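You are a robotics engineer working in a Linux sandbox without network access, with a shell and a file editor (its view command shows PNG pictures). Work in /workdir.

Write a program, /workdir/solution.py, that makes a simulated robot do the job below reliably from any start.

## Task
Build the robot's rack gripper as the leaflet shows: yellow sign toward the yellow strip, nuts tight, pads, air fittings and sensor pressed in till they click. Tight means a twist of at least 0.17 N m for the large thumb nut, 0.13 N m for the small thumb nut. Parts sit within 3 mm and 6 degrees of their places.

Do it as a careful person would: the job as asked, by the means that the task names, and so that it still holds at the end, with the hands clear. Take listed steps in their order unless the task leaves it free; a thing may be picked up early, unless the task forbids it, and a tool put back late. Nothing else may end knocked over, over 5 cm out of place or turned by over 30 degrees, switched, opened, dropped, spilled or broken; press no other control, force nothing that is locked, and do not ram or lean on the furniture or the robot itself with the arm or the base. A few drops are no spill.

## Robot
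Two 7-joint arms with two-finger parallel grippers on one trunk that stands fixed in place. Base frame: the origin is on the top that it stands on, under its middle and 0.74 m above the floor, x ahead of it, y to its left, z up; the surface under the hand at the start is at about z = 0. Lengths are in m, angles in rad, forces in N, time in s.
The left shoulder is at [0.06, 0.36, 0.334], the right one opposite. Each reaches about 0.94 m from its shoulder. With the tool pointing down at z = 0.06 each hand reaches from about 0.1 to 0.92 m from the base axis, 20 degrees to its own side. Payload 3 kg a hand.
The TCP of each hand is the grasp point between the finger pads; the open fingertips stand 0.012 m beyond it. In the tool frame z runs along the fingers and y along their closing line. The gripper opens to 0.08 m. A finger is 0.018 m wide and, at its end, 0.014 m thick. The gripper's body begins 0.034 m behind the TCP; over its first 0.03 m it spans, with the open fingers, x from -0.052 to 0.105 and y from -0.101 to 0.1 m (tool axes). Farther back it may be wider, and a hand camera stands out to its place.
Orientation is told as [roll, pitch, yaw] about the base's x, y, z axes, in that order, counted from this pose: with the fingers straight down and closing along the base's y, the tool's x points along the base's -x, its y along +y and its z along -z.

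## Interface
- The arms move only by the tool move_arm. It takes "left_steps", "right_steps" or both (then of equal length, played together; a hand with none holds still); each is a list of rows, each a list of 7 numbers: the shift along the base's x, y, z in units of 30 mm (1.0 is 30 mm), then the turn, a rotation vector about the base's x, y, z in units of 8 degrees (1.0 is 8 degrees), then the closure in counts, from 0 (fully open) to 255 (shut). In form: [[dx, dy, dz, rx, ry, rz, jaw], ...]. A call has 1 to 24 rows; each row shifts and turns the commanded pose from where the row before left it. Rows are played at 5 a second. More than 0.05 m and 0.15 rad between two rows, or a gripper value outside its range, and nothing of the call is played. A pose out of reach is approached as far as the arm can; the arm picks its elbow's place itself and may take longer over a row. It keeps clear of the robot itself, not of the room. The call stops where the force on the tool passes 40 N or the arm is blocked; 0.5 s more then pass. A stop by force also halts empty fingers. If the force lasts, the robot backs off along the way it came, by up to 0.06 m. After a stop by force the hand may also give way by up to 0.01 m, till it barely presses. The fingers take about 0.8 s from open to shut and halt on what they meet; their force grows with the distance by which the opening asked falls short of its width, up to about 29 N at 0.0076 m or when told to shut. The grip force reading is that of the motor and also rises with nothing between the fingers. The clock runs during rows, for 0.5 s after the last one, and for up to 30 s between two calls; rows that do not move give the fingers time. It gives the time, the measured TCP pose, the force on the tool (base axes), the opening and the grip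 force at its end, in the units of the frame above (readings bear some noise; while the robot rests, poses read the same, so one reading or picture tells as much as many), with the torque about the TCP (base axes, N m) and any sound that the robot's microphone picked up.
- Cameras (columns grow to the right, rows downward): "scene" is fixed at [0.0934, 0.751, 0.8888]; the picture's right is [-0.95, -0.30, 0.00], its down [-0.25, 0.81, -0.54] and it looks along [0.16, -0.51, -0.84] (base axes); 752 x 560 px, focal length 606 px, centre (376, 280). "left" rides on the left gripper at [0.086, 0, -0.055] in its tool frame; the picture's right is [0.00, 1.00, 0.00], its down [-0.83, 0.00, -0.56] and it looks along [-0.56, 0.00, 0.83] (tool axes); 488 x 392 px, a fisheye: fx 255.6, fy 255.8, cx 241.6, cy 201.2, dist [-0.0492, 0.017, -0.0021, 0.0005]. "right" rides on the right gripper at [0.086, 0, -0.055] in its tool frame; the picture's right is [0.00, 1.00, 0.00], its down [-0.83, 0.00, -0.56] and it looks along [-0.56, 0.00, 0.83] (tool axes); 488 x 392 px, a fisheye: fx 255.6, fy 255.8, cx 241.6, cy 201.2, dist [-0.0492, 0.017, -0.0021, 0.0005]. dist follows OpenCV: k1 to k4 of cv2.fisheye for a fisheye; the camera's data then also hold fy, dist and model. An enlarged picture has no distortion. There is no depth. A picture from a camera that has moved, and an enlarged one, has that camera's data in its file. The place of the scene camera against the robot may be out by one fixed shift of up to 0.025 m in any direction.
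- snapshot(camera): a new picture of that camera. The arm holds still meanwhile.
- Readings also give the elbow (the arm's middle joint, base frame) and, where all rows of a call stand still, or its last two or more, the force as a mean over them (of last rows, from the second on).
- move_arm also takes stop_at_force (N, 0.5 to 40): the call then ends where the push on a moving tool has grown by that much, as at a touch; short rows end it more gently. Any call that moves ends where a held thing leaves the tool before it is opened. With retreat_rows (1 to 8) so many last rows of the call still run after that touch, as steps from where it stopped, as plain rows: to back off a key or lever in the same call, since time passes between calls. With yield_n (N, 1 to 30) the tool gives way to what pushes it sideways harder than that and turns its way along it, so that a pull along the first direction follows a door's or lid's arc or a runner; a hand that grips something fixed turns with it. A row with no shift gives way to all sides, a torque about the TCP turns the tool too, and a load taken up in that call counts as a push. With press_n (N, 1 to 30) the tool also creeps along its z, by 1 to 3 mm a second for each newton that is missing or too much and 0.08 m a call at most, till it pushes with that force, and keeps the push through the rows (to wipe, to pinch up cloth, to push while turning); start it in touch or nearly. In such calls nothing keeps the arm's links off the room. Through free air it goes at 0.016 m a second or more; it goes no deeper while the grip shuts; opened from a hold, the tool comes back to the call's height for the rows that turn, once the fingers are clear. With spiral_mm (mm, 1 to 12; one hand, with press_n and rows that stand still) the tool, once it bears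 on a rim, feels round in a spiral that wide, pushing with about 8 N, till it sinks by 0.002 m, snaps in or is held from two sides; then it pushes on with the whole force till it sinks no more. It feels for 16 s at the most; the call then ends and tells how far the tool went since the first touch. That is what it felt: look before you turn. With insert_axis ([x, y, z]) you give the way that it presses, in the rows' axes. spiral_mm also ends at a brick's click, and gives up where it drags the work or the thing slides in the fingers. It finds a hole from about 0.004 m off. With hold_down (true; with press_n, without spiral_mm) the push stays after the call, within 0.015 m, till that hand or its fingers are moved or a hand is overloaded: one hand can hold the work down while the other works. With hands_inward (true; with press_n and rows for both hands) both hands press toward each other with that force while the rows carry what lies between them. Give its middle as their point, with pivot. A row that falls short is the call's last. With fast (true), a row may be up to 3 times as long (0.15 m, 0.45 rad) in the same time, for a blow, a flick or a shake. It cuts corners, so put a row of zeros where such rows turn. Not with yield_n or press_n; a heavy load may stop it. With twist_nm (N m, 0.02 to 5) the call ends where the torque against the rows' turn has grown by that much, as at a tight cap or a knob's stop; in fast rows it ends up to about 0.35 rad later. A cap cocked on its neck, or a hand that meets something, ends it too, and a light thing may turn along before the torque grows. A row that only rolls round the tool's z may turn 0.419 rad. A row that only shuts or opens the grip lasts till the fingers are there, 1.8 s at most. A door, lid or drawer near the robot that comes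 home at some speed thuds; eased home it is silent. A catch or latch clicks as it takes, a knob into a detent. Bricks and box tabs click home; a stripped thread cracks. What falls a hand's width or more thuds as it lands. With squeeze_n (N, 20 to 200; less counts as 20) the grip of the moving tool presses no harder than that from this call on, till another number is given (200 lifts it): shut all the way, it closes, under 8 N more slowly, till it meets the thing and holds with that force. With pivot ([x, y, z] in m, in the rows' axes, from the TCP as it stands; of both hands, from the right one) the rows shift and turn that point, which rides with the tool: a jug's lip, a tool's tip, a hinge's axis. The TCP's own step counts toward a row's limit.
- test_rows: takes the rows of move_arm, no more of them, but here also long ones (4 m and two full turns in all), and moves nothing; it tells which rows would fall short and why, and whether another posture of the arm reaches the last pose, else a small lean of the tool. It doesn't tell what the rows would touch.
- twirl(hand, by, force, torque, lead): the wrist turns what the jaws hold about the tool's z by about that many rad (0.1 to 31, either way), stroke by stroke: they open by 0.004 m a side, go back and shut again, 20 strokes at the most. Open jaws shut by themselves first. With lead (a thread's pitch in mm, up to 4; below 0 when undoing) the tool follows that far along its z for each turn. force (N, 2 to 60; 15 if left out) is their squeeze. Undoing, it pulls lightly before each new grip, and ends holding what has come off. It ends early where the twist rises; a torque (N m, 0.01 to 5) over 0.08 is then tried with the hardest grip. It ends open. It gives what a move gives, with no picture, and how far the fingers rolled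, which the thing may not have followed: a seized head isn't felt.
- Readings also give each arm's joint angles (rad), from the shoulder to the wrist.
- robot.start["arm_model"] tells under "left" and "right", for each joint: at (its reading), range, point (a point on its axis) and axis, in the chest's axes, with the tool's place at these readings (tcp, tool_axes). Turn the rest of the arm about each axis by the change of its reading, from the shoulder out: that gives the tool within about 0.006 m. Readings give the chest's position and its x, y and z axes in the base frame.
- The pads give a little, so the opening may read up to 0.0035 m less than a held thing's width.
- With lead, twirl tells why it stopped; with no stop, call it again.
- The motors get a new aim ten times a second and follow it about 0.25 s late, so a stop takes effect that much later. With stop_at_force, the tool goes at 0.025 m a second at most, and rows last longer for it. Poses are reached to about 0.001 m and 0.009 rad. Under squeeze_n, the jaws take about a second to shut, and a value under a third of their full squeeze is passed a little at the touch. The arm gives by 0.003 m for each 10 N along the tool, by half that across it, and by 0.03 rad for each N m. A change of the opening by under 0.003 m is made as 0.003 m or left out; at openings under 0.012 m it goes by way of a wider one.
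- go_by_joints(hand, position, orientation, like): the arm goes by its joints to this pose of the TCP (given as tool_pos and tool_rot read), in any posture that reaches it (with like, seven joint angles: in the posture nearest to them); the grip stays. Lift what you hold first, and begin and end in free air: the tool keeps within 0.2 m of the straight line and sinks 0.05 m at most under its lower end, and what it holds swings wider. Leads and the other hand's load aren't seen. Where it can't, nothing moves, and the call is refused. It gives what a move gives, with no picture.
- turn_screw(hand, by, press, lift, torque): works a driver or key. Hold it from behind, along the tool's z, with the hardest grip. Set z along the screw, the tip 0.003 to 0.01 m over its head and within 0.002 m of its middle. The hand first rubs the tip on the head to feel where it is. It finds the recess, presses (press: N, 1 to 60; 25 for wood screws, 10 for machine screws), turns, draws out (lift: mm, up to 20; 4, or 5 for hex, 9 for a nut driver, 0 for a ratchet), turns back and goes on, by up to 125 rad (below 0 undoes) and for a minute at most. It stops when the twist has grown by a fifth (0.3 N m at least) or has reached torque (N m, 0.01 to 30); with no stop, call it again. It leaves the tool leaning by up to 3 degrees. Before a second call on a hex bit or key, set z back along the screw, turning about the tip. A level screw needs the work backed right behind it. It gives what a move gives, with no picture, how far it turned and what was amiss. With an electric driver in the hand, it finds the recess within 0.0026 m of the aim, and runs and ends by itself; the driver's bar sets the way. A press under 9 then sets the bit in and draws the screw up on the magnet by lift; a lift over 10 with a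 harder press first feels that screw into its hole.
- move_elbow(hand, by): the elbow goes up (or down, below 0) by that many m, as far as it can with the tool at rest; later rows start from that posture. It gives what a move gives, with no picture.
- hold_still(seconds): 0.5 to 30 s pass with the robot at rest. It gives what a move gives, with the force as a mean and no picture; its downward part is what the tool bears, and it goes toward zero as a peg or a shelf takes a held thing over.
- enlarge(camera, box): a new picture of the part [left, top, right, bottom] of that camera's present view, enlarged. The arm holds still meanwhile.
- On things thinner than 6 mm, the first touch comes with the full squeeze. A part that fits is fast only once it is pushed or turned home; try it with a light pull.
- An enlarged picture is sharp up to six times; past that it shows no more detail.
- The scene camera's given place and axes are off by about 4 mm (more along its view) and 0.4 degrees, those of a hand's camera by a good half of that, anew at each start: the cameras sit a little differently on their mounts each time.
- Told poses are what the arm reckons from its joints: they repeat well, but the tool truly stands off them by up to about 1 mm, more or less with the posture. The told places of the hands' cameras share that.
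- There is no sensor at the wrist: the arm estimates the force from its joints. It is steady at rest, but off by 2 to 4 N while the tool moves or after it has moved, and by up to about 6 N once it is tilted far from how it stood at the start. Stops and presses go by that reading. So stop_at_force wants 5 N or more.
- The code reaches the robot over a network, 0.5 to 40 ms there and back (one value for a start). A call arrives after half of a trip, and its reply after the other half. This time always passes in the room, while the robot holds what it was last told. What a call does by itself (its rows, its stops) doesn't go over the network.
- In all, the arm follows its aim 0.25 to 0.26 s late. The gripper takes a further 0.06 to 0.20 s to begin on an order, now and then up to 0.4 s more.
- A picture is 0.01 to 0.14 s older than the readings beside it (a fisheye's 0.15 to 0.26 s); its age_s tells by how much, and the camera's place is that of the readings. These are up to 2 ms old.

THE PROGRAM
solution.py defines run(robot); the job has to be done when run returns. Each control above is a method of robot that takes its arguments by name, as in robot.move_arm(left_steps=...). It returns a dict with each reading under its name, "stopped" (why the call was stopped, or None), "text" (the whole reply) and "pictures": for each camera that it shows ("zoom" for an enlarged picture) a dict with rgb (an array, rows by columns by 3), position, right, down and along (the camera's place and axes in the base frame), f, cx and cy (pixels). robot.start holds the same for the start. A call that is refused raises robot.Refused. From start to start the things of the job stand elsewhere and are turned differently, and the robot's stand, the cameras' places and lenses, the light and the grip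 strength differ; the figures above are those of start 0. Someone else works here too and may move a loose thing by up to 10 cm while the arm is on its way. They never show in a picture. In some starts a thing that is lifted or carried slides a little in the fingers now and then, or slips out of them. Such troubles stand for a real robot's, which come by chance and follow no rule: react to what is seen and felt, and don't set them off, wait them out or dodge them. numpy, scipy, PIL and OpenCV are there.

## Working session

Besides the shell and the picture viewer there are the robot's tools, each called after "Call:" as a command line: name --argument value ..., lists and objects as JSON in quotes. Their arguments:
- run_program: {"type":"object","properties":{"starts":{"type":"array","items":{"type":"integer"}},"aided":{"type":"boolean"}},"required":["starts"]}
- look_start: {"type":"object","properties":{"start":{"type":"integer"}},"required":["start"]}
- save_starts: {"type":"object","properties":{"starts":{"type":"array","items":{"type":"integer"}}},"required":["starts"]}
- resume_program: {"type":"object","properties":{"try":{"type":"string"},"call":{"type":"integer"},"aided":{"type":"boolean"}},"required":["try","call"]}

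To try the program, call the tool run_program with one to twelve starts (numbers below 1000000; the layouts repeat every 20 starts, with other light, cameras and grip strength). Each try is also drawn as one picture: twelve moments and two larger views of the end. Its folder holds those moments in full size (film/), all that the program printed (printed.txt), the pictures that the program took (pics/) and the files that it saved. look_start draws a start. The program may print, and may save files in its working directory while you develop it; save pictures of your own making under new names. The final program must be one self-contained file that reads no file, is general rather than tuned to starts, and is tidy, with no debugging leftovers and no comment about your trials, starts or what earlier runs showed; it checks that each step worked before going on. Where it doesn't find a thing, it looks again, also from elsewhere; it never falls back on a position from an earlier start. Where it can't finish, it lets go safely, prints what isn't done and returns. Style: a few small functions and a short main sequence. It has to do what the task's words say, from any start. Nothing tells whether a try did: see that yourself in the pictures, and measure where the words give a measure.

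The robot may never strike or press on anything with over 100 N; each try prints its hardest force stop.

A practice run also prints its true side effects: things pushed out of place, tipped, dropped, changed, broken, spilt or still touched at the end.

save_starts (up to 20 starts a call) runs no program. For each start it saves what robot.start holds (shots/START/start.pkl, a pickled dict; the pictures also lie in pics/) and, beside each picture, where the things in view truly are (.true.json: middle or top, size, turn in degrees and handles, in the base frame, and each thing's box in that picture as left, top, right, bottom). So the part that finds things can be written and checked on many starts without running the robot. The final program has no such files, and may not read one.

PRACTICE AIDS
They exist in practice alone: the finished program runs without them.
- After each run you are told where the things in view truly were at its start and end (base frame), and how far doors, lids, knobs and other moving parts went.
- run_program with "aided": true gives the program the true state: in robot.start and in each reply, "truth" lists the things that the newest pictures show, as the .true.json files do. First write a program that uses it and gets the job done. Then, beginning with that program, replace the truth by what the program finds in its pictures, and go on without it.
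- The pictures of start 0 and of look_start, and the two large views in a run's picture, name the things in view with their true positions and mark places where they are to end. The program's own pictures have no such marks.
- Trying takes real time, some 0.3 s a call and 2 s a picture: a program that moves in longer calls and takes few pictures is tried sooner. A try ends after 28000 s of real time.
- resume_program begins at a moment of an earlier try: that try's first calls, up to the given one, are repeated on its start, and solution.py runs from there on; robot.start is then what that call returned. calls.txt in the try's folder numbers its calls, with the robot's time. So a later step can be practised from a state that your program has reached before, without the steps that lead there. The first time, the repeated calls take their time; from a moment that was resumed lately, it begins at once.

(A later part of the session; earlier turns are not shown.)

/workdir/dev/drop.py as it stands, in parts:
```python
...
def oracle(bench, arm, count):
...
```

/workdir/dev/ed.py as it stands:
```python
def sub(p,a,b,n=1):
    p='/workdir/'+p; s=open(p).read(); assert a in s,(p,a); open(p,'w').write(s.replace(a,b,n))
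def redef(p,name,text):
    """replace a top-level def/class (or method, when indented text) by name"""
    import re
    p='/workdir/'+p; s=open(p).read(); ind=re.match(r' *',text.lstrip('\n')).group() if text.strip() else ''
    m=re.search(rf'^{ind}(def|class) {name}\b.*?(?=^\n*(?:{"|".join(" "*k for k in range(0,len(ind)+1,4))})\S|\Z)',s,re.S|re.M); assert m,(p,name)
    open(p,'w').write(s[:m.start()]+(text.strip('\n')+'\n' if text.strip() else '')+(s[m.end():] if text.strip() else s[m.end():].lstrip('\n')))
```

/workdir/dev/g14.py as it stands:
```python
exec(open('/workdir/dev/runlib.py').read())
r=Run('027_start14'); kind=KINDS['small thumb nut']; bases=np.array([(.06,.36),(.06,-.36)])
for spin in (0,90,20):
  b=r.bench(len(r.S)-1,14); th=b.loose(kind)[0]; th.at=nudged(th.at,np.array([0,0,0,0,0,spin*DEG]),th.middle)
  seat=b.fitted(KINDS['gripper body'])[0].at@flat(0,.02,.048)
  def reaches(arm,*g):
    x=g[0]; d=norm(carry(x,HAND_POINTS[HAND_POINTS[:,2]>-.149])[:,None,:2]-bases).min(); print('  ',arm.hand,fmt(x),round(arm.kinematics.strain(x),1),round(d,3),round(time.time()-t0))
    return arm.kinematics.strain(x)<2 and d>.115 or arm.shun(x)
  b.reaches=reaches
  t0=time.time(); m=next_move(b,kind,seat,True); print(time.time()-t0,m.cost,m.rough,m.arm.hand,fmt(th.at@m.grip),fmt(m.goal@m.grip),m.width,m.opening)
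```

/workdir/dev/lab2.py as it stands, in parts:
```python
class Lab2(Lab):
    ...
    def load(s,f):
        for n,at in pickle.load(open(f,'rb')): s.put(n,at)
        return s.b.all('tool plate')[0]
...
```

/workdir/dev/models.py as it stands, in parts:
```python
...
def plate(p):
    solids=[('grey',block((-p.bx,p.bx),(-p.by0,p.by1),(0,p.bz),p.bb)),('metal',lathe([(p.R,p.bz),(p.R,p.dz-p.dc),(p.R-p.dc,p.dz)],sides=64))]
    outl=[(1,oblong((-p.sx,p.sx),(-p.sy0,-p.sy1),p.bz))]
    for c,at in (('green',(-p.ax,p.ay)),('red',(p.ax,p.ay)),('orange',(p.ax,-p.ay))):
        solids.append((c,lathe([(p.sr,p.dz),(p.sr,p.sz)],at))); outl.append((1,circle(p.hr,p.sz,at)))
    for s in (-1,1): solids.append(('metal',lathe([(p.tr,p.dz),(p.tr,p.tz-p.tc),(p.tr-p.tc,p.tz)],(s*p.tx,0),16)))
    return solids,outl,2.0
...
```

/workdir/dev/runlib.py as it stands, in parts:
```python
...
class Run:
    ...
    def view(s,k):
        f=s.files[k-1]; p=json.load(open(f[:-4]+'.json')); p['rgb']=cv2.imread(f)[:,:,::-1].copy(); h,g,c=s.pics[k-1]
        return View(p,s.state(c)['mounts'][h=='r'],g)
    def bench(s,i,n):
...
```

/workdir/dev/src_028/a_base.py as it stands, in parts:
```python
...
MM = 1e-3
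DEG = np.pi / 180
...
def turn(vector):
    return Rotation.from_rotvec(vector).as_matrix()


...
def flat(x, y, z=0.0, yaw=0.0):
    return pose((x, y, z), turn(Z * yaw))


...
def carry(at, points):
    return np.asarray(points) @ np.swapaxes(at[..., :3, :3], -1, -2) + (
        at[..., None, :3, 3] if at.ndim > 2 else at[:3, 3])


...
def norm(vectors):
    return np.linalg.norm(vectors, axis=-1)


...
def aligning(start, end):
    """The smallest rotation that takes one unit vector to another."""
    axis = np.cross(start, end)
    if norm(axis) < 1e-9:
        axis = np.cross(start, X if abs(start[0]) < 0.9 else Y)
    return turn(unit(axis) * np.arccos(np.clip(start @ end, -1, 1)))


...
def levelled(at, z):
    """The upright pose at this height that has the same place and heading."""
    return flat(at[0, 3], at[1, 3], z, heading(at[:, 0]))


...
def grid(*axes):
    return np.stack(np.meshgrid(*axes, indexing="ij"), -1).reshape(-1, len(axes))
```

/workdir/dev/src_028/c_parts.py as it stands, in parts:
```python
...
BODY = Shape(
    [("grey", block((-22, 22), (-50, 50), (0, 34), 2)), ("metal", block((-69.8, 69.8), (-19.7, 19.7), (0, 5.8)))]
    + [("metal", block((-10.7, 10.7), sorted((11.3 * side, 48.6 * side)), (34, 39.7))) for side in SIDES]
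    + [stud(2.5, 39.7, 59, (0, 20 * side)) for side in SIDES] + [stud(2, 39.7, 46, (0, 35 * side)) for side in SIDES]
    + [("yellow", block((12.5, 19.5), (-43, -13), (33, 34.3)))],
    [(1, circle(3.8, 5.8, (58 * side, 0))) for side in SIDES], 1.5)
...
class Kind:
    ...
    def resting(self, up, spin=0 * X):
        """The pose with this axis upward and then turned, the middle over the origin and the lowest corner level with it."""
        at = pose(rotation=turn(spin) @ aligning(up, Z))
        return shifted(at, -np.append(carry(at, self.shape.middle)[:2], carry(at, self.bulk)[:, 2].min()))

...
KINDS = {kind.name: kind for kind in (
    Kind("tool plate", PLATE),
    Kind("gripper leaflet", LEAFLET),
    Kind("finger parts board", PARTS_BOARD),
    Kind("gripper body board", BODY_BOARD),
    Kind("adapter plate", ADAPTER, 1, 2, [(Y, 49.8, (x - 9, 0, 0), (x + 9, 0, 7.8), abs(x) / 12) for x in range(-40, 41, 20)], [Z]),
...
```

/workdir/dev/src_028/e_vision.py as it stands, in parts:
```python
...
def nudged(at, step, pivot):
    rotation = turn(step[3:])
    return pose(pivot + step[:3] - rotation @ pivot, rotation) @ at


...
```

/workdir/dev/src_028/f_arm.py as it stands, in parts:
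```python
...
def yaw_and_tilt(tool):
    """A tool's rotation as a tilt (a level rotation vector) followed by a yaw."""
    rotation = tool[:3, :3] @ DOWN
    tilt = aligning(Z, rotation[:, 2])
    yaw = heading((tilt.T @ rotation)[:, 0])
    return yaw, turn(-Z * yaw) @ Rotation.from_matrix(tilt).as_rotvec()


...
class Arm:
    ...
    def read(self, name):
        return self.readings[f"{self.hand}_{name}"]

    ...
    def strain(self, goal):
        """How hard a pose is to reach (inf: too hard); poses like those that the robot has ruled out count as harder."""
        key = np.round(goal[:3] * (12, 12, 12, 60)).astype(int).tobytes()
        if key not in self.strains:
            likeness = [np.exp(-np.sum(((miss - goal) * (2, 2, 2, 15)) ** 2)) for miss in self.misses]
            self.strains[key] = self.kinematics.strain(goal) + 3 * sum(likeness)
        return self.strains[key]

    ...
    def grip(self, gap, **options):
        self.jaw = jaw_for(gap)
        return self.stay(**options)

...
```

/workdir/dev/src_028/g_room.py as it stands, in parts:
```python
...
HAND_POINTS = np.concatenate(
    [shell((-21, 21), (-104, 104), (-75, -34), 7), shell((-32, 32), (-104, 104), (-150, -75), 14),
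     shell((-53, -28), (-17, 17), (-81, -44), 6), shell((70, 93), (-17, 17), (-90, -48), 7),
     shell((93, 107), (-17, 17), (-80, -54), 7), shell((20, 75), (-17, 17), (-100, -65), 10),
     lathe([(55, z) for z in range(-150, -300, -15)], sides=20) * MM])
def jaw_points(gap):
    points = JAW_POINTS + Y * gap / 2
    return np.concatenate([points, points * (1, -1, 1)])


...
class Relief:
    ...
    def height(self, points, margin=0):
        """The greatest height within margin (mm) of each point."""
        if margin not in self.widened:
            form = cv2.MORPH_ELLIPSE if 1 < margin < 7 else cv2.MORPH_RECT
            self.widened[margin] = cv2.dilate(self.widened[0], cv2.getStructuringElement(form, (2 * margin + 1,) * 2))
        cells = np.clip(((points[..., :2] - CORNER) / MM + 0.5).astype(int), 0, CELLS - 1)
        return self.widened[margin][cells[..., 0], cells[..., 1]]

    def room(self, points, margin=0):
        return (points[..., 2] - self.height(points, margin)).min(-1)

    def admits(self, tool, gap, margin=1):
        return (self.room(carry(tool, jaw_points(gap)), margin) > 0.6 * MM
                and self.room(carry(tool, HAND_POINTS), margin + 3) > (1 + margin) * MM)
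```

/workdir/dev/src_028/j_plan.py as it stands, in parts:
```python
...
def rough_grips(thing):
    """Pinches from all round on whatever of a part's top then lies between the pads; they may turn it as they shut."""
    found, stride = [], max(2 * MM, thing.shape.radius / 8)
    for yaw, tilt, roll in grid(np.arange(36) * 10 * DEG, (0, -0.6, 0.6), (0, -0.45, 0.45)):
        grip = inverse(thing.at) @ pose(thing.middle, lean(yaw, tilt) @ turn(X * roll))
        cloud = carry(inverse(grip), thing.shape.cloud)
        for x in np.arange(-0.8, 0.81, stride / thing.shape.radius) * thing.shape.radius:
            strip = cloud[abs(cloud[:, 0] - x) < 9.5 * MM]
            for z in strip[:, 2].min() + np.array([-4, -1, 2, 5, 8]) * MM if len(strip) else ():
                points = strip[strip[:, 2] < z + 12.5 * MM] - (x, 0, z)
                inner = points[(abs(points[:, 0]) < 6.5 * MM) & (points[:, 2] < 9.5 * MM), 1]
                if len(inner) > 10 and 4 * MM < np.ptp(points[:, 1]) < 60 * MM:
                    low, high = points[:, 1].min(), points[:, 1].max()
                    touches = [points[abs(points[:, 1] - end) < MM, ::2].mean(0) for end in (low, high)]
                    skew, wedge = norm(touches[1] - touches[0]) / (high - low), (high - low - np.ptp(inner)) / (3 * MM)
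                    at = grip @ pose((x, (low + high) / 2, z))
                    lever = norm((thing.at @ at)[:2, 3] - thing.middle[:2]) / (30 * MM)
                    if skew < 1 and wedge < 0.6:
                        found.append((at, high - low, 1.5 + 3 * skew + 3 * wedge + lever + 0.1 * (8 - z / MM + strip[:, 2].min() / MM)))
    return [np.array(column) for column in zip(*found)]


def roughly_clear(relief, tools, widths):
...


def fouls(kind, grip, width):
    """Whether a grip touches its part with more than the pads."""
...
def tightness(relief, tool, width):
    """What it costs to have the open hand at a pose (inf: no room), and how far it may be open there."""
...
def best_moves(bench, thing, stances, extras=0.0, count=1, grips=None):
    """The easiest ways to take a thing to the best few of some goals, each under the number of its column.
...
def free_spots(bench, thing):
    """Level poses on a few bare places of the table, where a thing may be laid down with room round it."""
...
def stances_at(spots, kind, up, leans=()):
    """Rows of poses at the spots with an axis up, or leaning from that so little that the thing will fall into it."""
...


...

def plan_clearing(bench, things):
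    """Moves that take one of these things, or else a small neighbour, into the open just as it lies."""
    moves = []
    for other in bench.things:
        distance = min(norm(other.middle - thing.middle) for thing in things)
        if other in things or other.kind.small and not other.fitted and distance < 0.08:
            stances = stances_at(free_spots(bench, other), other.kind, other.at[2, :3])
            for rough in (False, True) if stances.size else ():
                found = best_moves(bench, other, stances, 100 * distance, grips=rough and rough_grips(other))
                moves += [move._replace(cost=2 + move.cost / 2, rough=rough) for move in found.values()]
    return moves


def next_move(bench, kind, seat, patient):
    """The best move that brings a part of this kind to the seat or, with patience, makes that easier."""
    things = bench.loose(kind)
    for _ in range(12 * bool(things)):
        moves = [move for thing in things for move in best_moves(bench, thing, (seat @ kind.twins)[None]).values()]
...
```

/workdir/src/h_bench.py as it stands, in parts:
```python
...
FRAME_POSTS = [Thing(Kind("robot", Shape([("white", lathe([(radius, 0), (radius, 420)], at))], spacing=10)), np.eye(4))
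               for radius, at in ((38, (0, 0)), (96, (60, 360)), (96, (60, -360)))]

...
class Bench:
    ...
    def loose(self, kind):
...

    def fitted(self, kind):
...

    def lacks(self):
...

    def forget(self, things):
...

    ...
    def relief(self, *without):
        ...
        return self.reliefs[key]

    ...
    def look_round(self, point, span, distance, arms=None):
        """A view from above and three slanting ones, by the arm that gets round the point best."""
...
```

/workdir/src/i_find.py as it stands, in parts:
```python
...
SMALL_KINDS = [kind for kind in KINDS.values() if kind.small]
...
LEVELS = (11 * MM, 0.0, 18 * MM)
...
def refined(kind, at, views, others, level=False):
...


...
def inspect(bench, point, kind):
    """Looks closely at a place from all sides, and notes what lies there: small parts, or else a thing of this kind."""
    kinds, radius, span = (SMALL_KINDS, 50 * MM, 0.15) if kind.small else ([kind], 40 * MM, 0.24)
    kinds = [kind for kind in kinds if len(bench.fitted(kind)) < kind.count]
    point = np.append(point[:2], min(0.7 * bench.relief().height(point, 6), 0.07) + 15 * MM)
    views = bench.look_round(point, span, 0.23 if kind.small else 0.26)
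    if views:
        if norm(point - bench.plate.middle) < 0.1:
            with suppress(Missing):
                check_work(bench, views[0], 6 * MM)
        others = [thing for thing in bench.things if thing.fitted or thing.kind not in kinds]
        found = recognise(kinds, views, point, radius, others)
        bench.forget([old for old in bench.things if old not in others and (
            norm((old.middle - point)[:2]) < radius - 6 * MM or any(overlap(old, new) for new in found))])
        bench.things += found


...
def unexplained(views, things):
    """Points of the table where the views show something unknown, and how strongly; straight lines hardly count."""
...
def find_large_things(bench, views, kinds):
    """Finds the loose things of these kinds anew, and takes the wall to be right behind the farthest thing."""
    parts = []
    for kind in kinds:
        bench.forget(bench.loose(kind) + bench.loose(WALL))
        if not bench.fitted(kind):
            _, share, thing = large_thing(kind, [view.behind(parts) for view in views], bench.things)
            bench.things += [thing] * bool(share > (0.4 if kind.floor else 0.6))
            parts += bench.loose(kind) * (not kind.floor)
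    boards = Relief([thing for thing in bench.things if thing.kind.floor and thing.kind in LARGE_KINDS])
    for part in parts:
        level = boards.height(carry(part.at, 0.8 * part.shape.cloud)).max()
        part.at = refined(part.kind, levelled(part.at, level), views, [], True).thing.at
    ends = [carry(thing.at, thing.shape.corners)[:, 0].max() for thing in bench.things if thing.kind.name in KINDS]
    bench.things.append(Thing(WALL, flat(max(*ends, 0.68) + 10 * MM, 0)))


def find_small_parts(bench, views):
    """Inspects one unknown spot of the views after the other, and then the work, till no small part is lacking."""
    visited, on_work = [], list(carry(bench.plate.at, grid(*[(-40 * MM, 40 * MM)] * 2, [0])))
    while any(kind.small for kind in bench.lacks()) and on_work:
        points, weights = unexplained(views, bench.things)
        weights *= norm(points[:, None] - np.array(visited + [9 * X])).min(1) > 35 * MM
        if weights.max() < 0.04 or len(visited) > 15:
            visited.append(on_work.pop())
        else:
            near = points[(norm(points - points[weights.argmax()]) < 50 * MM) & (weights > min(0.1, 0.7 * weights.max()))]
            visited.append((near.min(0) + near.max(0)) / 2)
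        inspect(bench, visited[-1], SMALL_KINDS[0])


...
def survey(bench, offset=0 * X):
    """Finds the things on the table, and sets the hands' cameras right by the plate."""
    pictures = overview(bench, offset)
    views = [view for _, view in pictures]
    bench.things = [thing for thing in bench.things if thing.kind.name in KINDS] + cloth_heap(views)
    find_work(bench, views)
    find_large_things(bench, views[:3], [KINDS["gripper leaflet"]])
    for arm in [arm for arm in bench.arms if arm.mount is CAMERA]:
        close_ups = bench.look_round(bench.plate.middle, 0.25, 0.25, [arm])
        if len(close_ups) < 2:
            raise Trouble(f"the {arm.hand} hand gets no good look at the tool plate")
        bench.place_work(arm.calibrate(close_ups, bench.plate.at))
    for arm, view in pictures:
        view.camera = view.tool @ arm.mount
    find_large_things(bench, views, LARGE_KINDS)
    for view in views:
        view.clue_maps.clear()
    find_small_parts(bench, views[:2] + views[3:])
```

```bash
cd /workdir && cat > /tmp/e.py <<'E'
exec(open('/workdir/dev/ed.py').read())
sub('src/j_plan.py',"(0, -0.6, 0.6), (0, -0.45, 0.45)","(0, -0.45, 0.45, 0.9), (0, -0.45, 0.45)")
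sub('src/f_arm.py',"+ 3 * sum(likeness)","+ 5 * sum(likeness)")
E
python /tmp/e.py; OPENBLAS_NUM_THREADS=1 python dev/g14.py 2>&1 | cut -c1-200
```

```text
   left [ 166. -276.   18.] y-176 t[ -3 -26] 1.7 0.101 7
   left [ 161. -273.   21.] y-1 t[-13  35] 0.5 0.101 12
   left [ 162. -276.   15.] y-150 t[  0 -26] 1.4 0.102 19
   right [ 173. -275.   17.] y-176 t[ -3 -21] 4.0 0.103 27
   left [ 163. -273.   21.] y-180 t[ 13 -25] 1.0 0.104 33
   right [ 161. -273.   21.] y-1 t[-13  35] 2.7 0.101 40
   left [ 161. -273.   21.] y-1 t[-13  35] 0.5 0.101 47
   left [ 160. -278.   20.] y-140 t[  0 -26] 1.4 0.101 54
   left [ 166. -276.   18.] y-176 t[ -3 -26] 1.7 0.101 60
   right [ 173. -275.   17.] y-176 t[ -3 -21] 4.0 0.103 67
   right [ 161. -273.   21.] y-1 t[-13  35] 2.7 0.101 73
   left [ 161. -273.   21.] y-1 t[-13  35] 0.5 0.101 78
Traceback (most recent call last):
  File "/workdir/dev/g14.py", line 10, in <module>
    t0=time.time(); m=next_move(b,kind,seat,True); print(time.time()-t0,m.cost,m.rough,m.arm.hand,fmt(th.at@m.grip),fmt(m.goal@m.grip),m.width,m.opening)
                      ~~~~~~~~~^^^^^^^^^^^^^^^^^^
  File "<string>", line 1491, in next_move
x.Missing: the small thumb nut offers no grip
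```

```bash
cd /workdir && cat > /tmp/e.py <<'E'
exec(open('/workdir/dev/ed.py').read())
sub('src/f_arm.py',"+ 5 * sum(likeness)","+ 4 * sum(likeness)")
sub('dev/g14.py',"arm.kinematics.strain(x)<2 and d>.115","arm.kinematics.strain(x)<2 and abs(np.sin(yaw_and_tilt(x)[0]-42*DEG))<.2")
E
python /tmp/e.py; OPENBLAS_NUM_THREADS=1 python dev/g14.py 2>&1 | cut -c1-200
```

```text
   left [ 166. -276.   18.] y-176 t[ -3 -26] 1.7 0.101 6
   left [ 161. -273.   21.] y-1 t[-13  35] 0.5 0.101 10
   left [ 162. -276.   15.] y-150 t[  0 -26] 1.4 0.102 17
   right [ 173. -275.   17.] y-176 t[ -3 -21] 4.0 0.103 23
   left [ 166. -276.   18.] y-176 t[ -3 -26] 1.7 0.101 28
   right [ 161. -273.   21.] y-1 t[-13  35] 2.7 0.101 34
   left [ 161. -273.   21.] y-1 t[-13  35] 0.5 0.101 40
   left [ 160. -278.   20.] y-140 t[  0 -26] 1.4 0.101 47
46.7332878112793 6.649296867689275 True left [ 160. -278.   20.] y-140 t[  0 -26] [496. 263.  21.] y159 t[  0 -26] 0.02043158291069708 0.03043158291069708
   left [ 164. -275.   17.] y-177 t[  1 -28] 1.4 0.103 7
   right [ 171. -275.   16.] y-177 t[  1 -18] 3.9 0.1 12
   left [ 171. -275.   16.] y-177 t[  1 -18] 2.1 0.1 18
   left [ 162. -277.   15.] y-150 t[  0 -26] 1.4 0.102 24
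   right [ 168. -275.   17.] y-177 t[  1 -23] inf 0.102 31
   left [ 164. -275.   17.] y-177 t[  1 -28] 1.4 0.103 36
   left [ 162. -277.   15.] y-150 t[  0 -26] 1.4 0.102 42
   right [ 171. -275.   16.] y-177 t[  1 -18] 3.9 0.1 49
   left [ 171. -275.   16.] y-177 t[  1 -18] 2.1 0.1 55
   left [ 162. -277.   15.] y-150 t[  0 -26] 1.4 0.102 63
   right [ 168. -275.   17.] y-177 t[  1 -23] inf 0.102 70
   left [ 164. -275.   17.] y-177 t[  1 -28] 1.4 0.103 77
Traceback (most recent call last):
  File "/workdir/dev/g14.py", line 10, in <module>
    t0=time.time(); m=next_move(b,kind,seat,True); print(time.time()-t0,m.cost,m.rough,m.arm.hand,fmt(th.at@m.grip),fmt(m.goal@m.grip),m.width,m.opening)
                      ~~~~~~~~~^^^^^^^^^^^^^^^^^^
  File "<string>", line 1491, in next_move
x.Missing: the small thumb nut offers no grip
```

```bash
cd /workdir && cat > dev/g14b.py <<'E'
exec(open('/workdir/dev/runlib.py').read())
r=Run('027_start14'); kind=KINDS['small thumb nut']; bases=np.array([(.06,.36),(.06,-.36)])
for spin in (0,90):
  b=r.bench(len(r.S)-1,14); th=b.loose(kind)[0];  th.at=nudged(th.at,np.array([0,0,0,0,0,spin*DEG]),th.middle)
  grips,widths,flaws=rough_grips(th); picks=th.at@grips; here=b.relief()
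  Y_=np.array([np.round(np.r_[yaw_and_tilt(p)[0],yaw_and_tilt(p)[1][:2]]/DEG) for p in picks])
  for y,t in [(y,-26) for y in range(-160,-110,10)]+[(y,52) for y in range(20,70,10)]:
    u=np.nonzero((abs(Y_-(y,0,t))<3).all(1))[0]; u2=u[roughly_clear(here,picks[u],widths[u]+.002)] if len(u) else u
    u3=[i for i in u2 if tightness(here,picks[i],widths[i])[0]<9]; u4=[i for i in u3 if not fouls(kind,grips[i],widths[i])]; u4.sort(key=lambda i:flaws[i])
    print(y,t,len(u),len(u2),len(u3),len(u4),[(round(flaws[i],1),round(widths[i]*1000,1),round(b.arms[0].strain(picks[i]),1),tightness(here,picks[i],widths[i])[0]) for i in u4[:3]])
E
OPENBLAS_NUM_THREADS=1 python dev/g14b.py 2>&1 | sed 's/np.float64//g' | cut -c1-250
```

```text
-160 -26 33 15 9 9 [((2.5), (20.3), (1.4), 0.5), ((2.6), (20.3), (1.4), 0.5), ((2.6), (20.3), (1.4), 0.5)]
-150 -26 43 20 8 7 [((2.2), (20.6), (1.4), 0.5), ((2.7), (20.6), (1.4), 0.5), ((2.8), (20.6), (1.4), 0.5)]
-140 -26 38 15 4 4 [((3.5), (20.4), (1.4), 0.5), ((3.5), (21.5), (1.4), 1.0), ((3.9), (20.2), (1.4), 0.5)]
-130 -26 27 8 0 0 []
-120 -26 38 11 0 0 []
20 52 33 13 0 0 []
30 52 34 12 0 0 []
40 52 34 12 0 0 []
50 52 33 9 0 0 []
60 52 32 8 0 0 []
-160 -26 48 25 12 12 [((3.4), (19.7), (1.3), 0.5), ((3.5), (19.7), (1.3), 1.0), ((3.7), (19.7), (1.4), 0.5)]
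-150 -26 39 18 6 6 [((3.6), (21.1), (1.4), 0.5), ((3.9), (21.1), (1.4), 0.5), ((4.2), (20.5), (1.4), 0.5)]
-140 -26 35 12 0 0 []
-130 -26 31 6 0 0 []
-120 -26 38 9 0 0 []
20 52 49 19 0 0 []
30 52 37 12 0 0 []
40 52 43 18 0 0 []
50 52 31 9 0 0 []
60 52 32 10 0 0 []
```

```bash
cd /workdir && cat >> dev/g14b.py <<'E'
    for i in u2[:0] if spin else u2[np.argsort(flaws[u2])][:1]:
      P=carry(picks[i],HAND_POINTS); print('     ',fmt(picks[i]),here.room(carry(picks[i],jaw_points(widths[i]+.01)),1)*1000,here.room(P,4)*1000,norm(P[:,:2]-(.06,-.36)).min()*1000,P[:,2].min()*1000)
for d in pickle.load(open('runs/029_start14/oracle.pkl','rb')):
    if any('every row' in t for t in d[6]) and d[1][2]!=-90: print(d[0],fmt(d[3]),round(norm(carry(d[3],HAND_POINTS)[:,:2]-(.06,-.36)).min()*1000))
E
OPENBLAS_NUM_THREADS=1 python dev/g14b.py 2>&1 | sed 's/np.float64//g' | cut -c1-150 | grep -v "^-1\|^[0-9]"
```

```text
      [ 160. -277.   16.] y-160 t[  0 -26] 1.4025034972626713 -341.20458254306925 97.77445033128672 18.205389909638782
      [ 160. -277.   16.] y-150 t[  0 -26] 1.5005708314486665 -341.10651520888325 99.74628632712202 18.303457243824777
      [ 164. -275.   17.] y-140 t[  0 -26] -8.358239616165852 8.360847322268938 106.19748725460062 19.328649578614687
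      [ 162. -277.   15.] y-130 t[  0 -26] -10.16523119971263 6.535883075677234 100.94586047145326 17.52466244169362
      [ 164. -275.   17.] y-120 t[  0 -26] -8.352533566854312 8.337663745315908 101.98532195517458 19.346372483106492
      [ 166. -274.   16.] y20 t[ 0 52] -0.7618771614879005 -9.463080639967478 107.91114586686285 1.4661853508858327
      [ 162. -276.   15.] y30 t[ 0 52] -1.116608817467956 -9.83159121343897 106.53867455529401 1.1114536949057772
      [ 165. -274.   15.] y40 t[ 0 52] -5.37142662985635 -9.627725598432338 111.55288093380604 1.327477726124012
      [ 165. -274.   15.] y50 t[ 0 52] -10.111438494926231 -9.851641651931379 109.09932054909308 1.1153373152584107
      [ 164. -276.   17.] y60 t[ 0 52] -8.806125894306456 -8.548473887200938 105.33636253399628 2.424655534271611
left [ 165. -275.   17.] y-131 t[ -3 -26] 105
left [ 163. -278.   17.] y-131 t[ -3 -31] 107
left [ 165. -276.   16.] y49 t[ 3 51] 108
left [ 159. -277.   21.] y-135 t[ 13 -30] 105
left [ 163. -278.   22.] y-131 t[ -3 -36] 112
left [ 162. -274.   21.] y42 t[-14  50] 107
left [ 164. -275.   17.] y-132 t[  1 -28] 106
left [ 165. -275.   17.] y-132 t[  1 -33] 112
left [ 166. -273.   17.] y48 t[-1 48] 103
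left [ 168. -271.   18.] y48 t[-1 53] 116
right [ 165. -276.   16.] y49 t[ 3 51] 108
right [ 162. -274.   21.] y42 t[-14  50] 107
right [ 166. -273.   17.] y48 t[-1 48] 103
right [ 168. -271.   18.] y48 t[-1 53] 116
```

```bash
cd /workdir && cat > /tmp/e.py <<'E'
exec(open('/workdir/dev/ed.py').read())
sub('src/h_bench.py',"(96, (60, 360)), (96, (60, -360))","(99, (60, 360)), (99, (60, -360))")
sub('src/j_plan.py',"(0, -0.45, 0.45, 0.9)","(0, -0.55, 0.45, 0.8)")
E
python /tmp/e.py; OPENBLAS_NUM_THREADS=1 python dev/g14.py 2>&1 | cut -c1-200
```

```text
   left [ 171. -275.   18.] y-176 t[ -3 -26] 1.6 0.104 7
   left [ 163. -273.   21.] y-180 t[ 13 -25] 1.0 0.104 15
   left [ 171. -275.   18.] y-176 t[ -3 -26] 1.6 0.104 23
   left [ 163. -273.   21.] y-180 t[ 13 -25] 1.0 0.104 31
   left [ 171. -275.   18.] y-176 t[ -3 -26] 1.6 0.104 39
   left [ 163. -273.   21.] y-180 t[ 13 -25] 1.0 0.104 46
   left [ 171. -275.   18.] y-176 t[ -3 -26] 1.6 0.104 54
   left [ 163. -273.   21.] y-180 t[ 13 -25] 1.0 0.104 62
   left [ 167. -275.   23.] y-170 t[  0 -32] 0.9 0.109 70
   left [ 163. -273.   21.] y-180 t[ 13 -25] 1.0 0.104 78
   left [ 171. -275.   18.] y-176 t[ -3 -26] 1.6 0.104 86
   left [ 163. -273.   21.] y-180 t[ 13 -25] 1.0 0.104 93
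Traceback (most recent call last):
  File "/workdir/dev/g14.py", line 10, in <module>
    t0=time.time(); m=next_move(b,kind,seat,True); print(time.time()-t0,m.cost,m.rough,m.arm.hand,fmt(th.at@m.grip),fmt(m.goal@m.grip),m.width,m.opening)
                      ~~~~~~~~~^^^^^^^^^^^^^^^^^^
  File "<string>", line 1491, in next_move
x.Missing: the small thumb nut offers no grip
```

```bash
cd /workdir && cat > dev/g14b.py <<'E'
exec(open('/workdir/dev/runlib.py').read())
r=Run('027_start14'); kind=KINDS['small thumb nut']; bases=np.array([(.06,.36),(.06,-.36)])
for spin in (0,90):
  b=r.bench(len(r.S)-1,14); th=b.loose(kind)[0];  th.at=nudged(th.at,np.array([0,0,0,0,0,spin*DEG]),th.middle)
  grips,widths,flaws=rough_grips(th); picks=th.at@grips; here=b.relief(); rest=b.relief(th)
  Y_=np.array([np.round(np.r_[yaw_and_tilt(p)[0],yaw_and_tilt(p)[1][:2]]/DEG) for p in picks])
  for y,t in [(y,-32) for y in range(-150,-120,10)]+[(y,46) for y in range(30,60,10)]:
    u=np.nonzero((abs(Y_-(y,0,t))<3).all(1))[0]; u2=u[roughly_clear(here,picks[u],widths[u]+.002)] if len(u) else u
    u3=[i for i in u2 if tightness(here,picks[i],widths[i])[0]<9]; u4=[i for i in u3 if not fouls(kind,grips[i],widths[i]) and rest.admits(picks[i],widths[i])]; u4.sort(key=lambda i:flaws[i])
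    print(y,t,len(u),len(u2),len(u3),len(u4),[(round(flaws[i],1),round(widths[i]*1000,1),round(b.arms[0].strain(picks[i]),1),tightness(here,picks[i],widths[i])[0]) for i in u4[:3]])
    for i in u2[np.argsort(flaws[u2])][:2*(not u4)]:
      P=carry(picks[i],HAND_POINTS); J=carry(picks[i],jaw_points(widths[i]+.016)); k=(J[:,2]-here.height(J,1)).argmin(); print('     ',fmt(picks[i]),round(widths[i]*1000),round(here.room(J,1)*1000),J[k]*1000,round(here.room(P,4)*1000),round(norm(P[:,:2]-(.06,-.36)).min()*1000),round(P[:,2].min()*1000))
print([(t.kind.name,t.middle*1000) for t in b.things if 'board' in t.kind.name])
E
OPENBLAS_NUM_THREADS=1 python dev/g14b.py 2>&1 | sed 's/np.float64//g' | cut -c1-180
```

```text
-150 -32 41 2 0 0 []
      [ 163. -275.   22.] y-150 t[  0 -32] 21 4 [ 185.39 -300.21   14.96] 1 110 12
      [ 162. -276.   23.] y-150 t[  0 -32] 21 7 [ 185.01 -300.43   18.08] 2 108 13
-140 -32 37 1 0 0 []
      [ 162. -276.   23.] y-140 t[  0 -32] 20 -1 [ 184.7  -299.15    9.87] 2 110 13
-130 -32 31 1 0 0 []
      [ 165. -274.   21.] y-130 t[  0 -32] 22 -5 [ 185.6  -290.02    5.76] 0 111 11
30 46 36 10 0 0 []
      [ 165. -274.   16.] y30 t[ 0 46] 21 -3 [ 185.02 -300.42    7.49] -295 98 8
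      [ 168. -273.   16.] y30 t[ 0 46] 21 -6 [ 185.07 -300.39    4.76] -289 101 9
40 46 34 10 0 0 []
      [ 164. -274.   15.] y40 t[ 0 46] 22 -9 [ 185.31 -300.34    2.31] -290 99 8
      [ 167. -272.   16.] y40 t[ 0 46] 22 -10 [ 185.14 -297.33    1.27] -290 103 9
50 46 31 8 0 0 []
      [ 163. -276.   17.] y50 t[ 0 46] 22 -9 [ 185.55 -297.59    1.84] -303 95 9
      [ 166. -273.   17.] y50 t[ 0 46] 22 -8 [ 185.98 -293.32    2.49] -288 99 10
-150 -32 39 5 2 2 [((4.4), (20.4), (0.7), 0.5), ((4.8), (19.9), (0.8), 0.5)]
-140 -32 40 5 0 0 []
      [ 164. -276.   22.] y-140 t[  0 -32] 22 -4 [ 185.34 -299.24    6.74] 1 112 12
      [ 166. -275.   24.] y-140 t[  0 -32] 22 -2 [ 184.98 -296.38    9.29] 3 113 14
-130 -32 31 0 0 0 []
30 46 37 8 0 0 []
      [ 168. -274.   16.] y30 t[ 0 46] 21 -5 [ 184.69 -296.89    6.14] -290 101 9
      [ 167. -275.   17.] y30 t[ 0 46] 21 -3 [ 184.69 -299.68    7.58] -288 100 10
40 46 41 15 0 0 []
      [ 167. -274.   17.] y40 t[ 0 46] 22 -9 [ 184.82 -299.71    2.34] -288 101 10
      [ 168. -274.   16.] y40 t[ 0 46] 22 -10 [ 185.89 -298.81    0.91] -290 102 8
50 46 31 8 0 0 []
      [ 164. -277.   17.] y50 t[ 0 46] 22 -9 [ 184.93 -296.97    1.9 ] -303 96 9
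      [ 167. -274.   17.] y50 t[ 0 46] 22 -8 [ 185.36 -292.7     2.56] -288 99 10
[('finger parts board', array([ 300.55, -189.61,   11.93])), ('gripper body board', array([294.35, 299.05,   8.74]))]
```

```bash
cd /workdir && cat > /tmp/e.py <<'E'
exec(open('/workdir/dev/ed.py').read())
sub('src/h_bench.py',"(99, (60, 360)), (99, (60, -360))","(96, (60, 360)), (96, (60, -360))")
sub('src/j_plan.py',"(0, -0.55, 0.45, 0.8)","(0, -0.45, 0.45, 0.8)")
redef('src/j_plan.py','plan_clearing','''
def plan_clearing(bench, things):
    """Moves that take one of these things, or else a small neighbour, into the open: a small thing just as it lies,
    a large one turned as far toward upright as the wrist allows."""
    moves = []
    for other in bench.things:
        distance = min(norm(other.middle - thing.middle) for thing in things)
        if other in things or other.kind.small and not other.fitted and distance < 0.08:
            spots, pinches, up = free_spots(bench, other), rough_grips(other), other.at[2, :3]
            spin = Rotation.from_matrix(aligning(up, Z)).as_rotvec() * (not other.kind.small)
            for share, grips in product(np.linspace(0, 1, int(norm(spin) / 0.35) + 1), (None, pinches)) if len(spots) else ():
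                stances = stances_at(spots, other.kind, turn(share * spin) @ up)
                found = best_moves(bench, other, stances, 100 * distance, grips=grips)
                moves += [move._replace(cost=2 + move.cost / 2 + 3 * (1 - share) * norm(spin), rough=bool(grips or share))
                          for move in found.values()]
    return moves
''')
E
python /tmp/e.py; cat > dev/g19.py <<'E'
exec(open('/workdir/dev/runlib.py').read())
r=Run('028_start19'); b=r.bench(len(r.S)-1,19); kind=KINDS['adapter plate']; th=b.loose(kind)[0]; b.reaches=lambda *a:True
def tell(seat):
  t0=time.time(); m=next_move(b,kind,seat,True); print(round(time.time()-t0),round(m.cost,2),m.rough,m.arm.hand,fmt(th.at@m.grip),fmt(m.goal@m.grip),round(m.width*1000),'tilt',round(np.arccos(th.at[2,2])/DEG),round(np.arccos(m.goal[2,2])/DEG),m.grip[:3,3]*1000); return m
tell(b.plate.at@flat(0,0,.0243))
kind=KINDS['gripper body']; th=b.loose(kind)[0]
hull=ConvexHull(BODY.corners); com=np.array([0,0,.016]); seen=[]
for s,e in zip(hull.simplices,hull.equations):
    p=com-e[:3]*(e[:3]@com+e[3]); w=np.linalg.lstsq(np.vstack([hull.points[s].T,np.ones(3)]),np.append(p,1),rcond=None)[0]
    if w.min()>-1e-6 and all(norm(abs(e[:2])-abs(x[:2]))+abs(e[2]-x[2])>.1 for x in seen): seen.append(e[:3])
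for n in seen:
    print('up',-n*100)
    for yaw in (0,1.):
        th.at=flat(.42,-.33,0,yaw)@kind.resting(-n)
        try: tell(b.plate.at@flat(0,0,.0323))
        except Trouble as e: print(e)
E
OPENBLAS_NUM_THREADS=1 python dev/g19.py 2>&1 | cut -c1-200
```

```text
4 8.04 True right [ 542. -366.   42.] y110 t[0 0] [ 546. -366.   40.] y86 t[22  2] 9 tilt 90 68 [ 5.81 16.92  3.86]
up [ -0.    58.15 -81.35]
6 5.49 True right [ 420. -359.   64.] y-90 t[ 0 49] [ 389. -377.   76.] y150 t[  0 -54] 44 tilt 144 41 [ 0.   39.49 23.69]
5 5.43 True right [ 444. -346.   64.] y-33 t[ 0 49] [ 389. -377.   76.] y150 t[  0 -54] 44 tilt 144 41 [ 0.   39.49 23.69]
up [-52.4  -85.17  -0.  ]
4 5.03 True right [ 446. -334.   94.] y-116 t[-24 -27] [ 402. -337.   39.] y21 t[ 0 62] 45 tilt 90 0 [ -0.77 -47.71  39.2 ]
5 5.25 True right [ 440. -318.   95.] y129 t[20 47] [ 400. -386.   32.] y138 t[ -5 -39] 47 tilt 90 0 [ -2.51 -47.67  31.68]
up [  0.   0. 100.]
0 0.32 False right [ 420. -330.   31.] y-90 t[0 0] [366. 102.  64.] y173 t[0 0] 44 tilt 0 0 [ 0.  0. 31.]
0 0.32 False right [ 420. -330.   31.] y-33 t[0 0] [366. 102.  64.] y173 t[0 0] 44 tilt 0 0 [ 0.  0. 31.]
up [  -0. -100.   -0.]
4 2.57 False right [ 420. -329.   72.] y90 t[ 0 60] [ 559. -189.   30.] y-150 t[  0 -30] 44 tilt 90 0 [  0.   -21.5   30.06]
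11 3.52 False left [ 420. -330.   72.] y147 t[ 0 55] [ 521. -211.   30.] y30 t[  0 -35] 44 tilt 90 0 [  0.   -22.02  29.73]
up [ 61.51   0.   -78.85]
4 7.13 True left [ 411. -330.   74.] y0 t[  0 -26] [ 384. -318.   92.] y60 t[ 0 55] 39 tilt 142 61 [37.9   0.   -4.48]
3 6.81 True right [ 404. -354.   88.] y-120 t[ 0 46] [ 419. -394.   84.] y151 t[ -3 -56] 40 tilt 142 41 [62.04  0.1  -2.82]
up [   0.   -0. -100.]
5 10.42 True left [ 379. -330.   56.] y0 t[  0 -26] [ 536. -193.  103.] y120 t[ 0 42] 39 tilt 180 112 [40.92  0.    3.28]
4 9.63 True right [ 392. -373.   60.] y-120 t[ 0 46] [ 391. -360.  121.] y-179 t[ -3 -44] 41 tilt 180 90 [51.33 -0.08 -1.2 ]
```

```bash
cd /workdir && cat > /tmp/e.py <<'E'
exec(open('/workdir/dev/ed.py').read())
f='src/i_find.py'
redef(f,'find_small_parts','''
def find_other_parts(bench, views):
    """Inspects one unknown spot of the views after the other, and then the work, till no part is lacking."""
    visited, on_work = [], list(carry(bench.plate.at, grid(*[(-40 * MM, 40 * MM)] * 2, [0])))
    while bench.lacks() and on_work:
        kind, (points, weights) = bench.lacks()[-1], unexplained(views, bench.things)
        weights *= norm(points[:, None] - np.array(visited + [9 * X])).min(1) > 35 * MM
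        if weights.max() < 0.04 or len(visited) > 15:
            visited.append(on_work.pop())
        else:
            near = norm(points - points[weights.argmax()]) < (50 if kind.small else 110) * MM
            near = points[near & (weights > min(0.1, 0.7 * weights.max()))]
            visited.append((near.min(0) + near.max(0)) / 2)
        inspect(bench, visited[-1], kind)
''')
sub(f,"find_small_parts(bench, views[:2]","find_other_parts(bench, views[:2]")
sub(f,"kinds, radius, span = (SMALL_KINDS, 50 * MM, 0.15) if kind.small else ([kind], 40 * MM, 0.24)\n    kinds = [kind for kind in kinds if len(bench.fitted(kind)) < kind.count]",
 "kinds, span, distance = (SMALL_KINDS, 0.15, 0.23) if kind.small else ([kind], 0.24, 0.26)\n    kinds, radius = [kind for kind in kinds if len(bench.fitted(kind)) < kind.count], 50 * MM")
sub(f,"bench.look_round(point, span, 0.23 if kind.small else 0.26)","bench.look_round(point, span, distance)")
sub(f,"""        part.at = refined(part.kind, levelled(part.at, level), views, [], True).thing.at
""","""        part.at = refined(part.kind, levelled(part.at, level), views, [], True).thing.at
        bench.forget([part] * bool(level > 2 * max(LEVELS)))
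""")
E
python /tmp/e.py; cat > dev/g15.py <<'E'
exec(open('/workdir/dev/runlib.py').read())
kind=KINDS['gripper body']
for name,n,true in (('028_start15',15,(.10,.146)),('028_start16',16,(.227,.288))):
  r=Run(name); L=open(r.d+'/trace.txt').read().split('\n'); k=0; ov=[]; cu=[]; drop=[i for i,l in enumerate(L) if 'body was dropped' in l and l.startswith('####')][0]
  for i,l in enumerate(L):
    if l.rstrip().endswith('PIC'):
        k+=1
        if i>drop: (ov if 'overview' in l else cu).append(k)
  b=r.bench(len(r.S)-1,n); b.forget(b.loose(kind))
  for j in range(0,min(len(ov),12),4):
    views=[r.view(x) for x in ov[j:j+4]]; views=views[:2]+views[3:]
    P,W=unexplained(views,b.things); visited=[]
    for _ in range(4):
        W=W*(norm(P[:,None]-np.array(visited+[9*X])).min(1)>.035)
        if W.max()<.04: break
        near=P[(norm(P-P[W.argmax()])<.11)&(W>min(.1,.7*W.max()))]; visited.append((near.min(0)+near.max(0))/2); print(n,j,round(W.max(),2),visited[-1][:2]*1000,round(norm(visited[-1][:2]-true)*1000))
  cv2.imwrite(f'/tmp/o{n}.png',np.hstack([cv2.resize(cv2.imread(r.files[x-1]),(500,500)) for x in (ov[1],ov[3],cu[0])]))
cv2.imwrite('dev/a.png',np.vstack([cv2.imread(f'/tmp/o{n}.png') for n in (15,16)]))
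E
OPENBLAS_NUM_THREADS=1 python dev/g15.py 2>&1 | cut -c1-200
```

```text
15 0 0.58 [114.49 167.9 ] 26
15 0 0.58 [114.49 167.9 ] 26
15 0 0.58 [114.49 167.9 ] 26
15 0 0.58 [114.49 167.9 ] 26
15 4 0.53 [114.02 167.42] 26
15 4 0.52 [114.02 167.42] 26
15 4 0.52 [114.02 167.42] 26
15 4 0.52 [114.02 167.42] 26
15 8 0.5 [114.2  168.28] 26
15 8 0.5 [114.2  168.28] 26
15 8 0.5 [114.2  168.28] 26
15 8 0.5 [114.2  168.28] 26
16 0 0.64 [238.88 284.9 ] 12
16 0 0.64 [238.88 284.9 ] 12
16 0 0.64 [238.88 284.9 ] 12
16 0 0.64 [238.88 284.9 ] 12
16 4 0.63 [239.66 284.33] 13
16 4 0.63 [239.66 284.33] 13
16 4 0.63 [239.66 284.33] 13
16 4 0.63 [239.66 284.33] 13
16 8 0.59 [239.57 284.18] 13
16 8 0.59 [239.57 284.18] 13
16 8 0.59 [239.57 284.18] 13
16 8 0.59 [239.57 284.18] 13
```

View /workdir/dev/a.png

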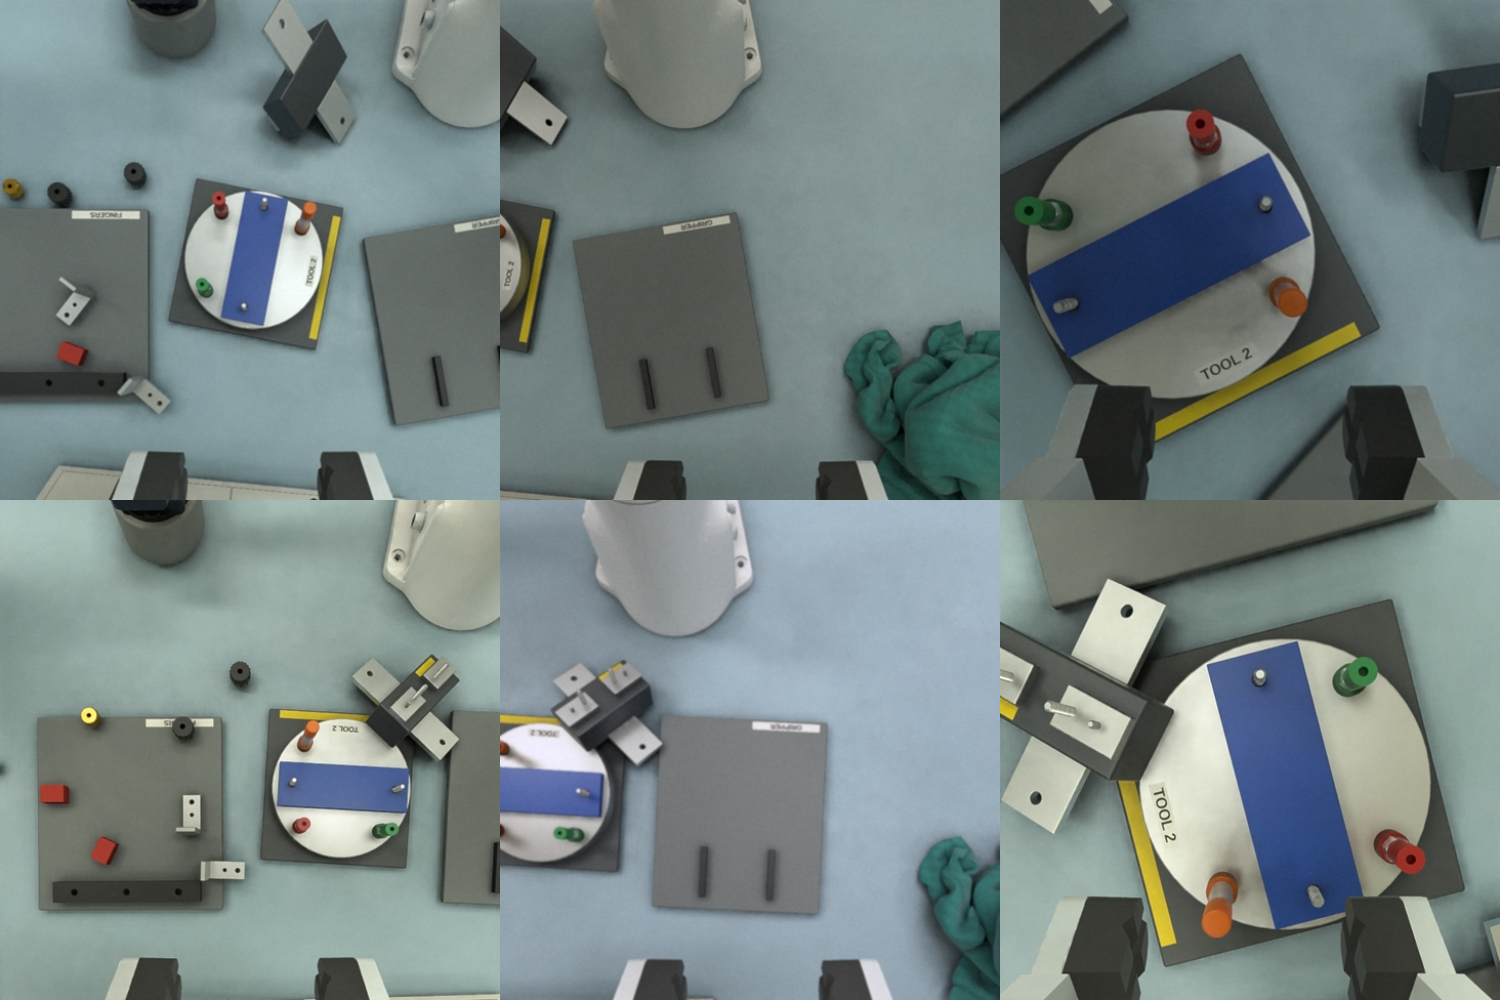

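```bash
cd /workdir && cat > /tmp/e.py <<'E'
exec(open('/workdir/dev/ed.py').read())
f='src/i_find.py'
redef(f,'find_other_parts','''
def find_other_parts(bench, views):
    """Inspects one unknown spot of the views after the other, and then the work, till no part is lacking."""
    visited, on_work = [], list(carry(bench.plate.at, grid(*[(-40 * MM, 40 * MM)] * 2, [0])))
    while bench.lacks() and on_work:
        kind, (points, weights) = bench.lacks()[-1], unexplained(views, bench.things)
        size = (50 if kind.small else 110) * MM
        weights *= norm(points[:, None] - np.array(visited + [9 * X])).min(1) > 0.7 * size
        if weights.max() < 0.04 or len(visited) > 15:
            visited.append(on_work.pop())
        else:
            near = points[(norm(points - points[weights.argmax()]) < size) & (weights > min(0.1, 0.7 * weights.max()))]
            visited.append((near.min(0) + near.max(0)) / 2)
        inspect(bench, visited[-1], kind)
''')
sub(f,"""        part.at = refined(part.kind, levelled(part.at, level), views, [], True).thing.at
        bench.forget([part] * bool(level > 2 * max(LEVELS)))
""","""        part.at = refined(part.kind, levelled(part.at, level), views, [], True).thing.at
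        if level > max(LEVELS) + MM:  # a picture on the leaflet
            bench.forget([part])
""")
E
python /tmp/e.py; dev/build.sh dev/trace.py
```

```text
2000 solution.py
```

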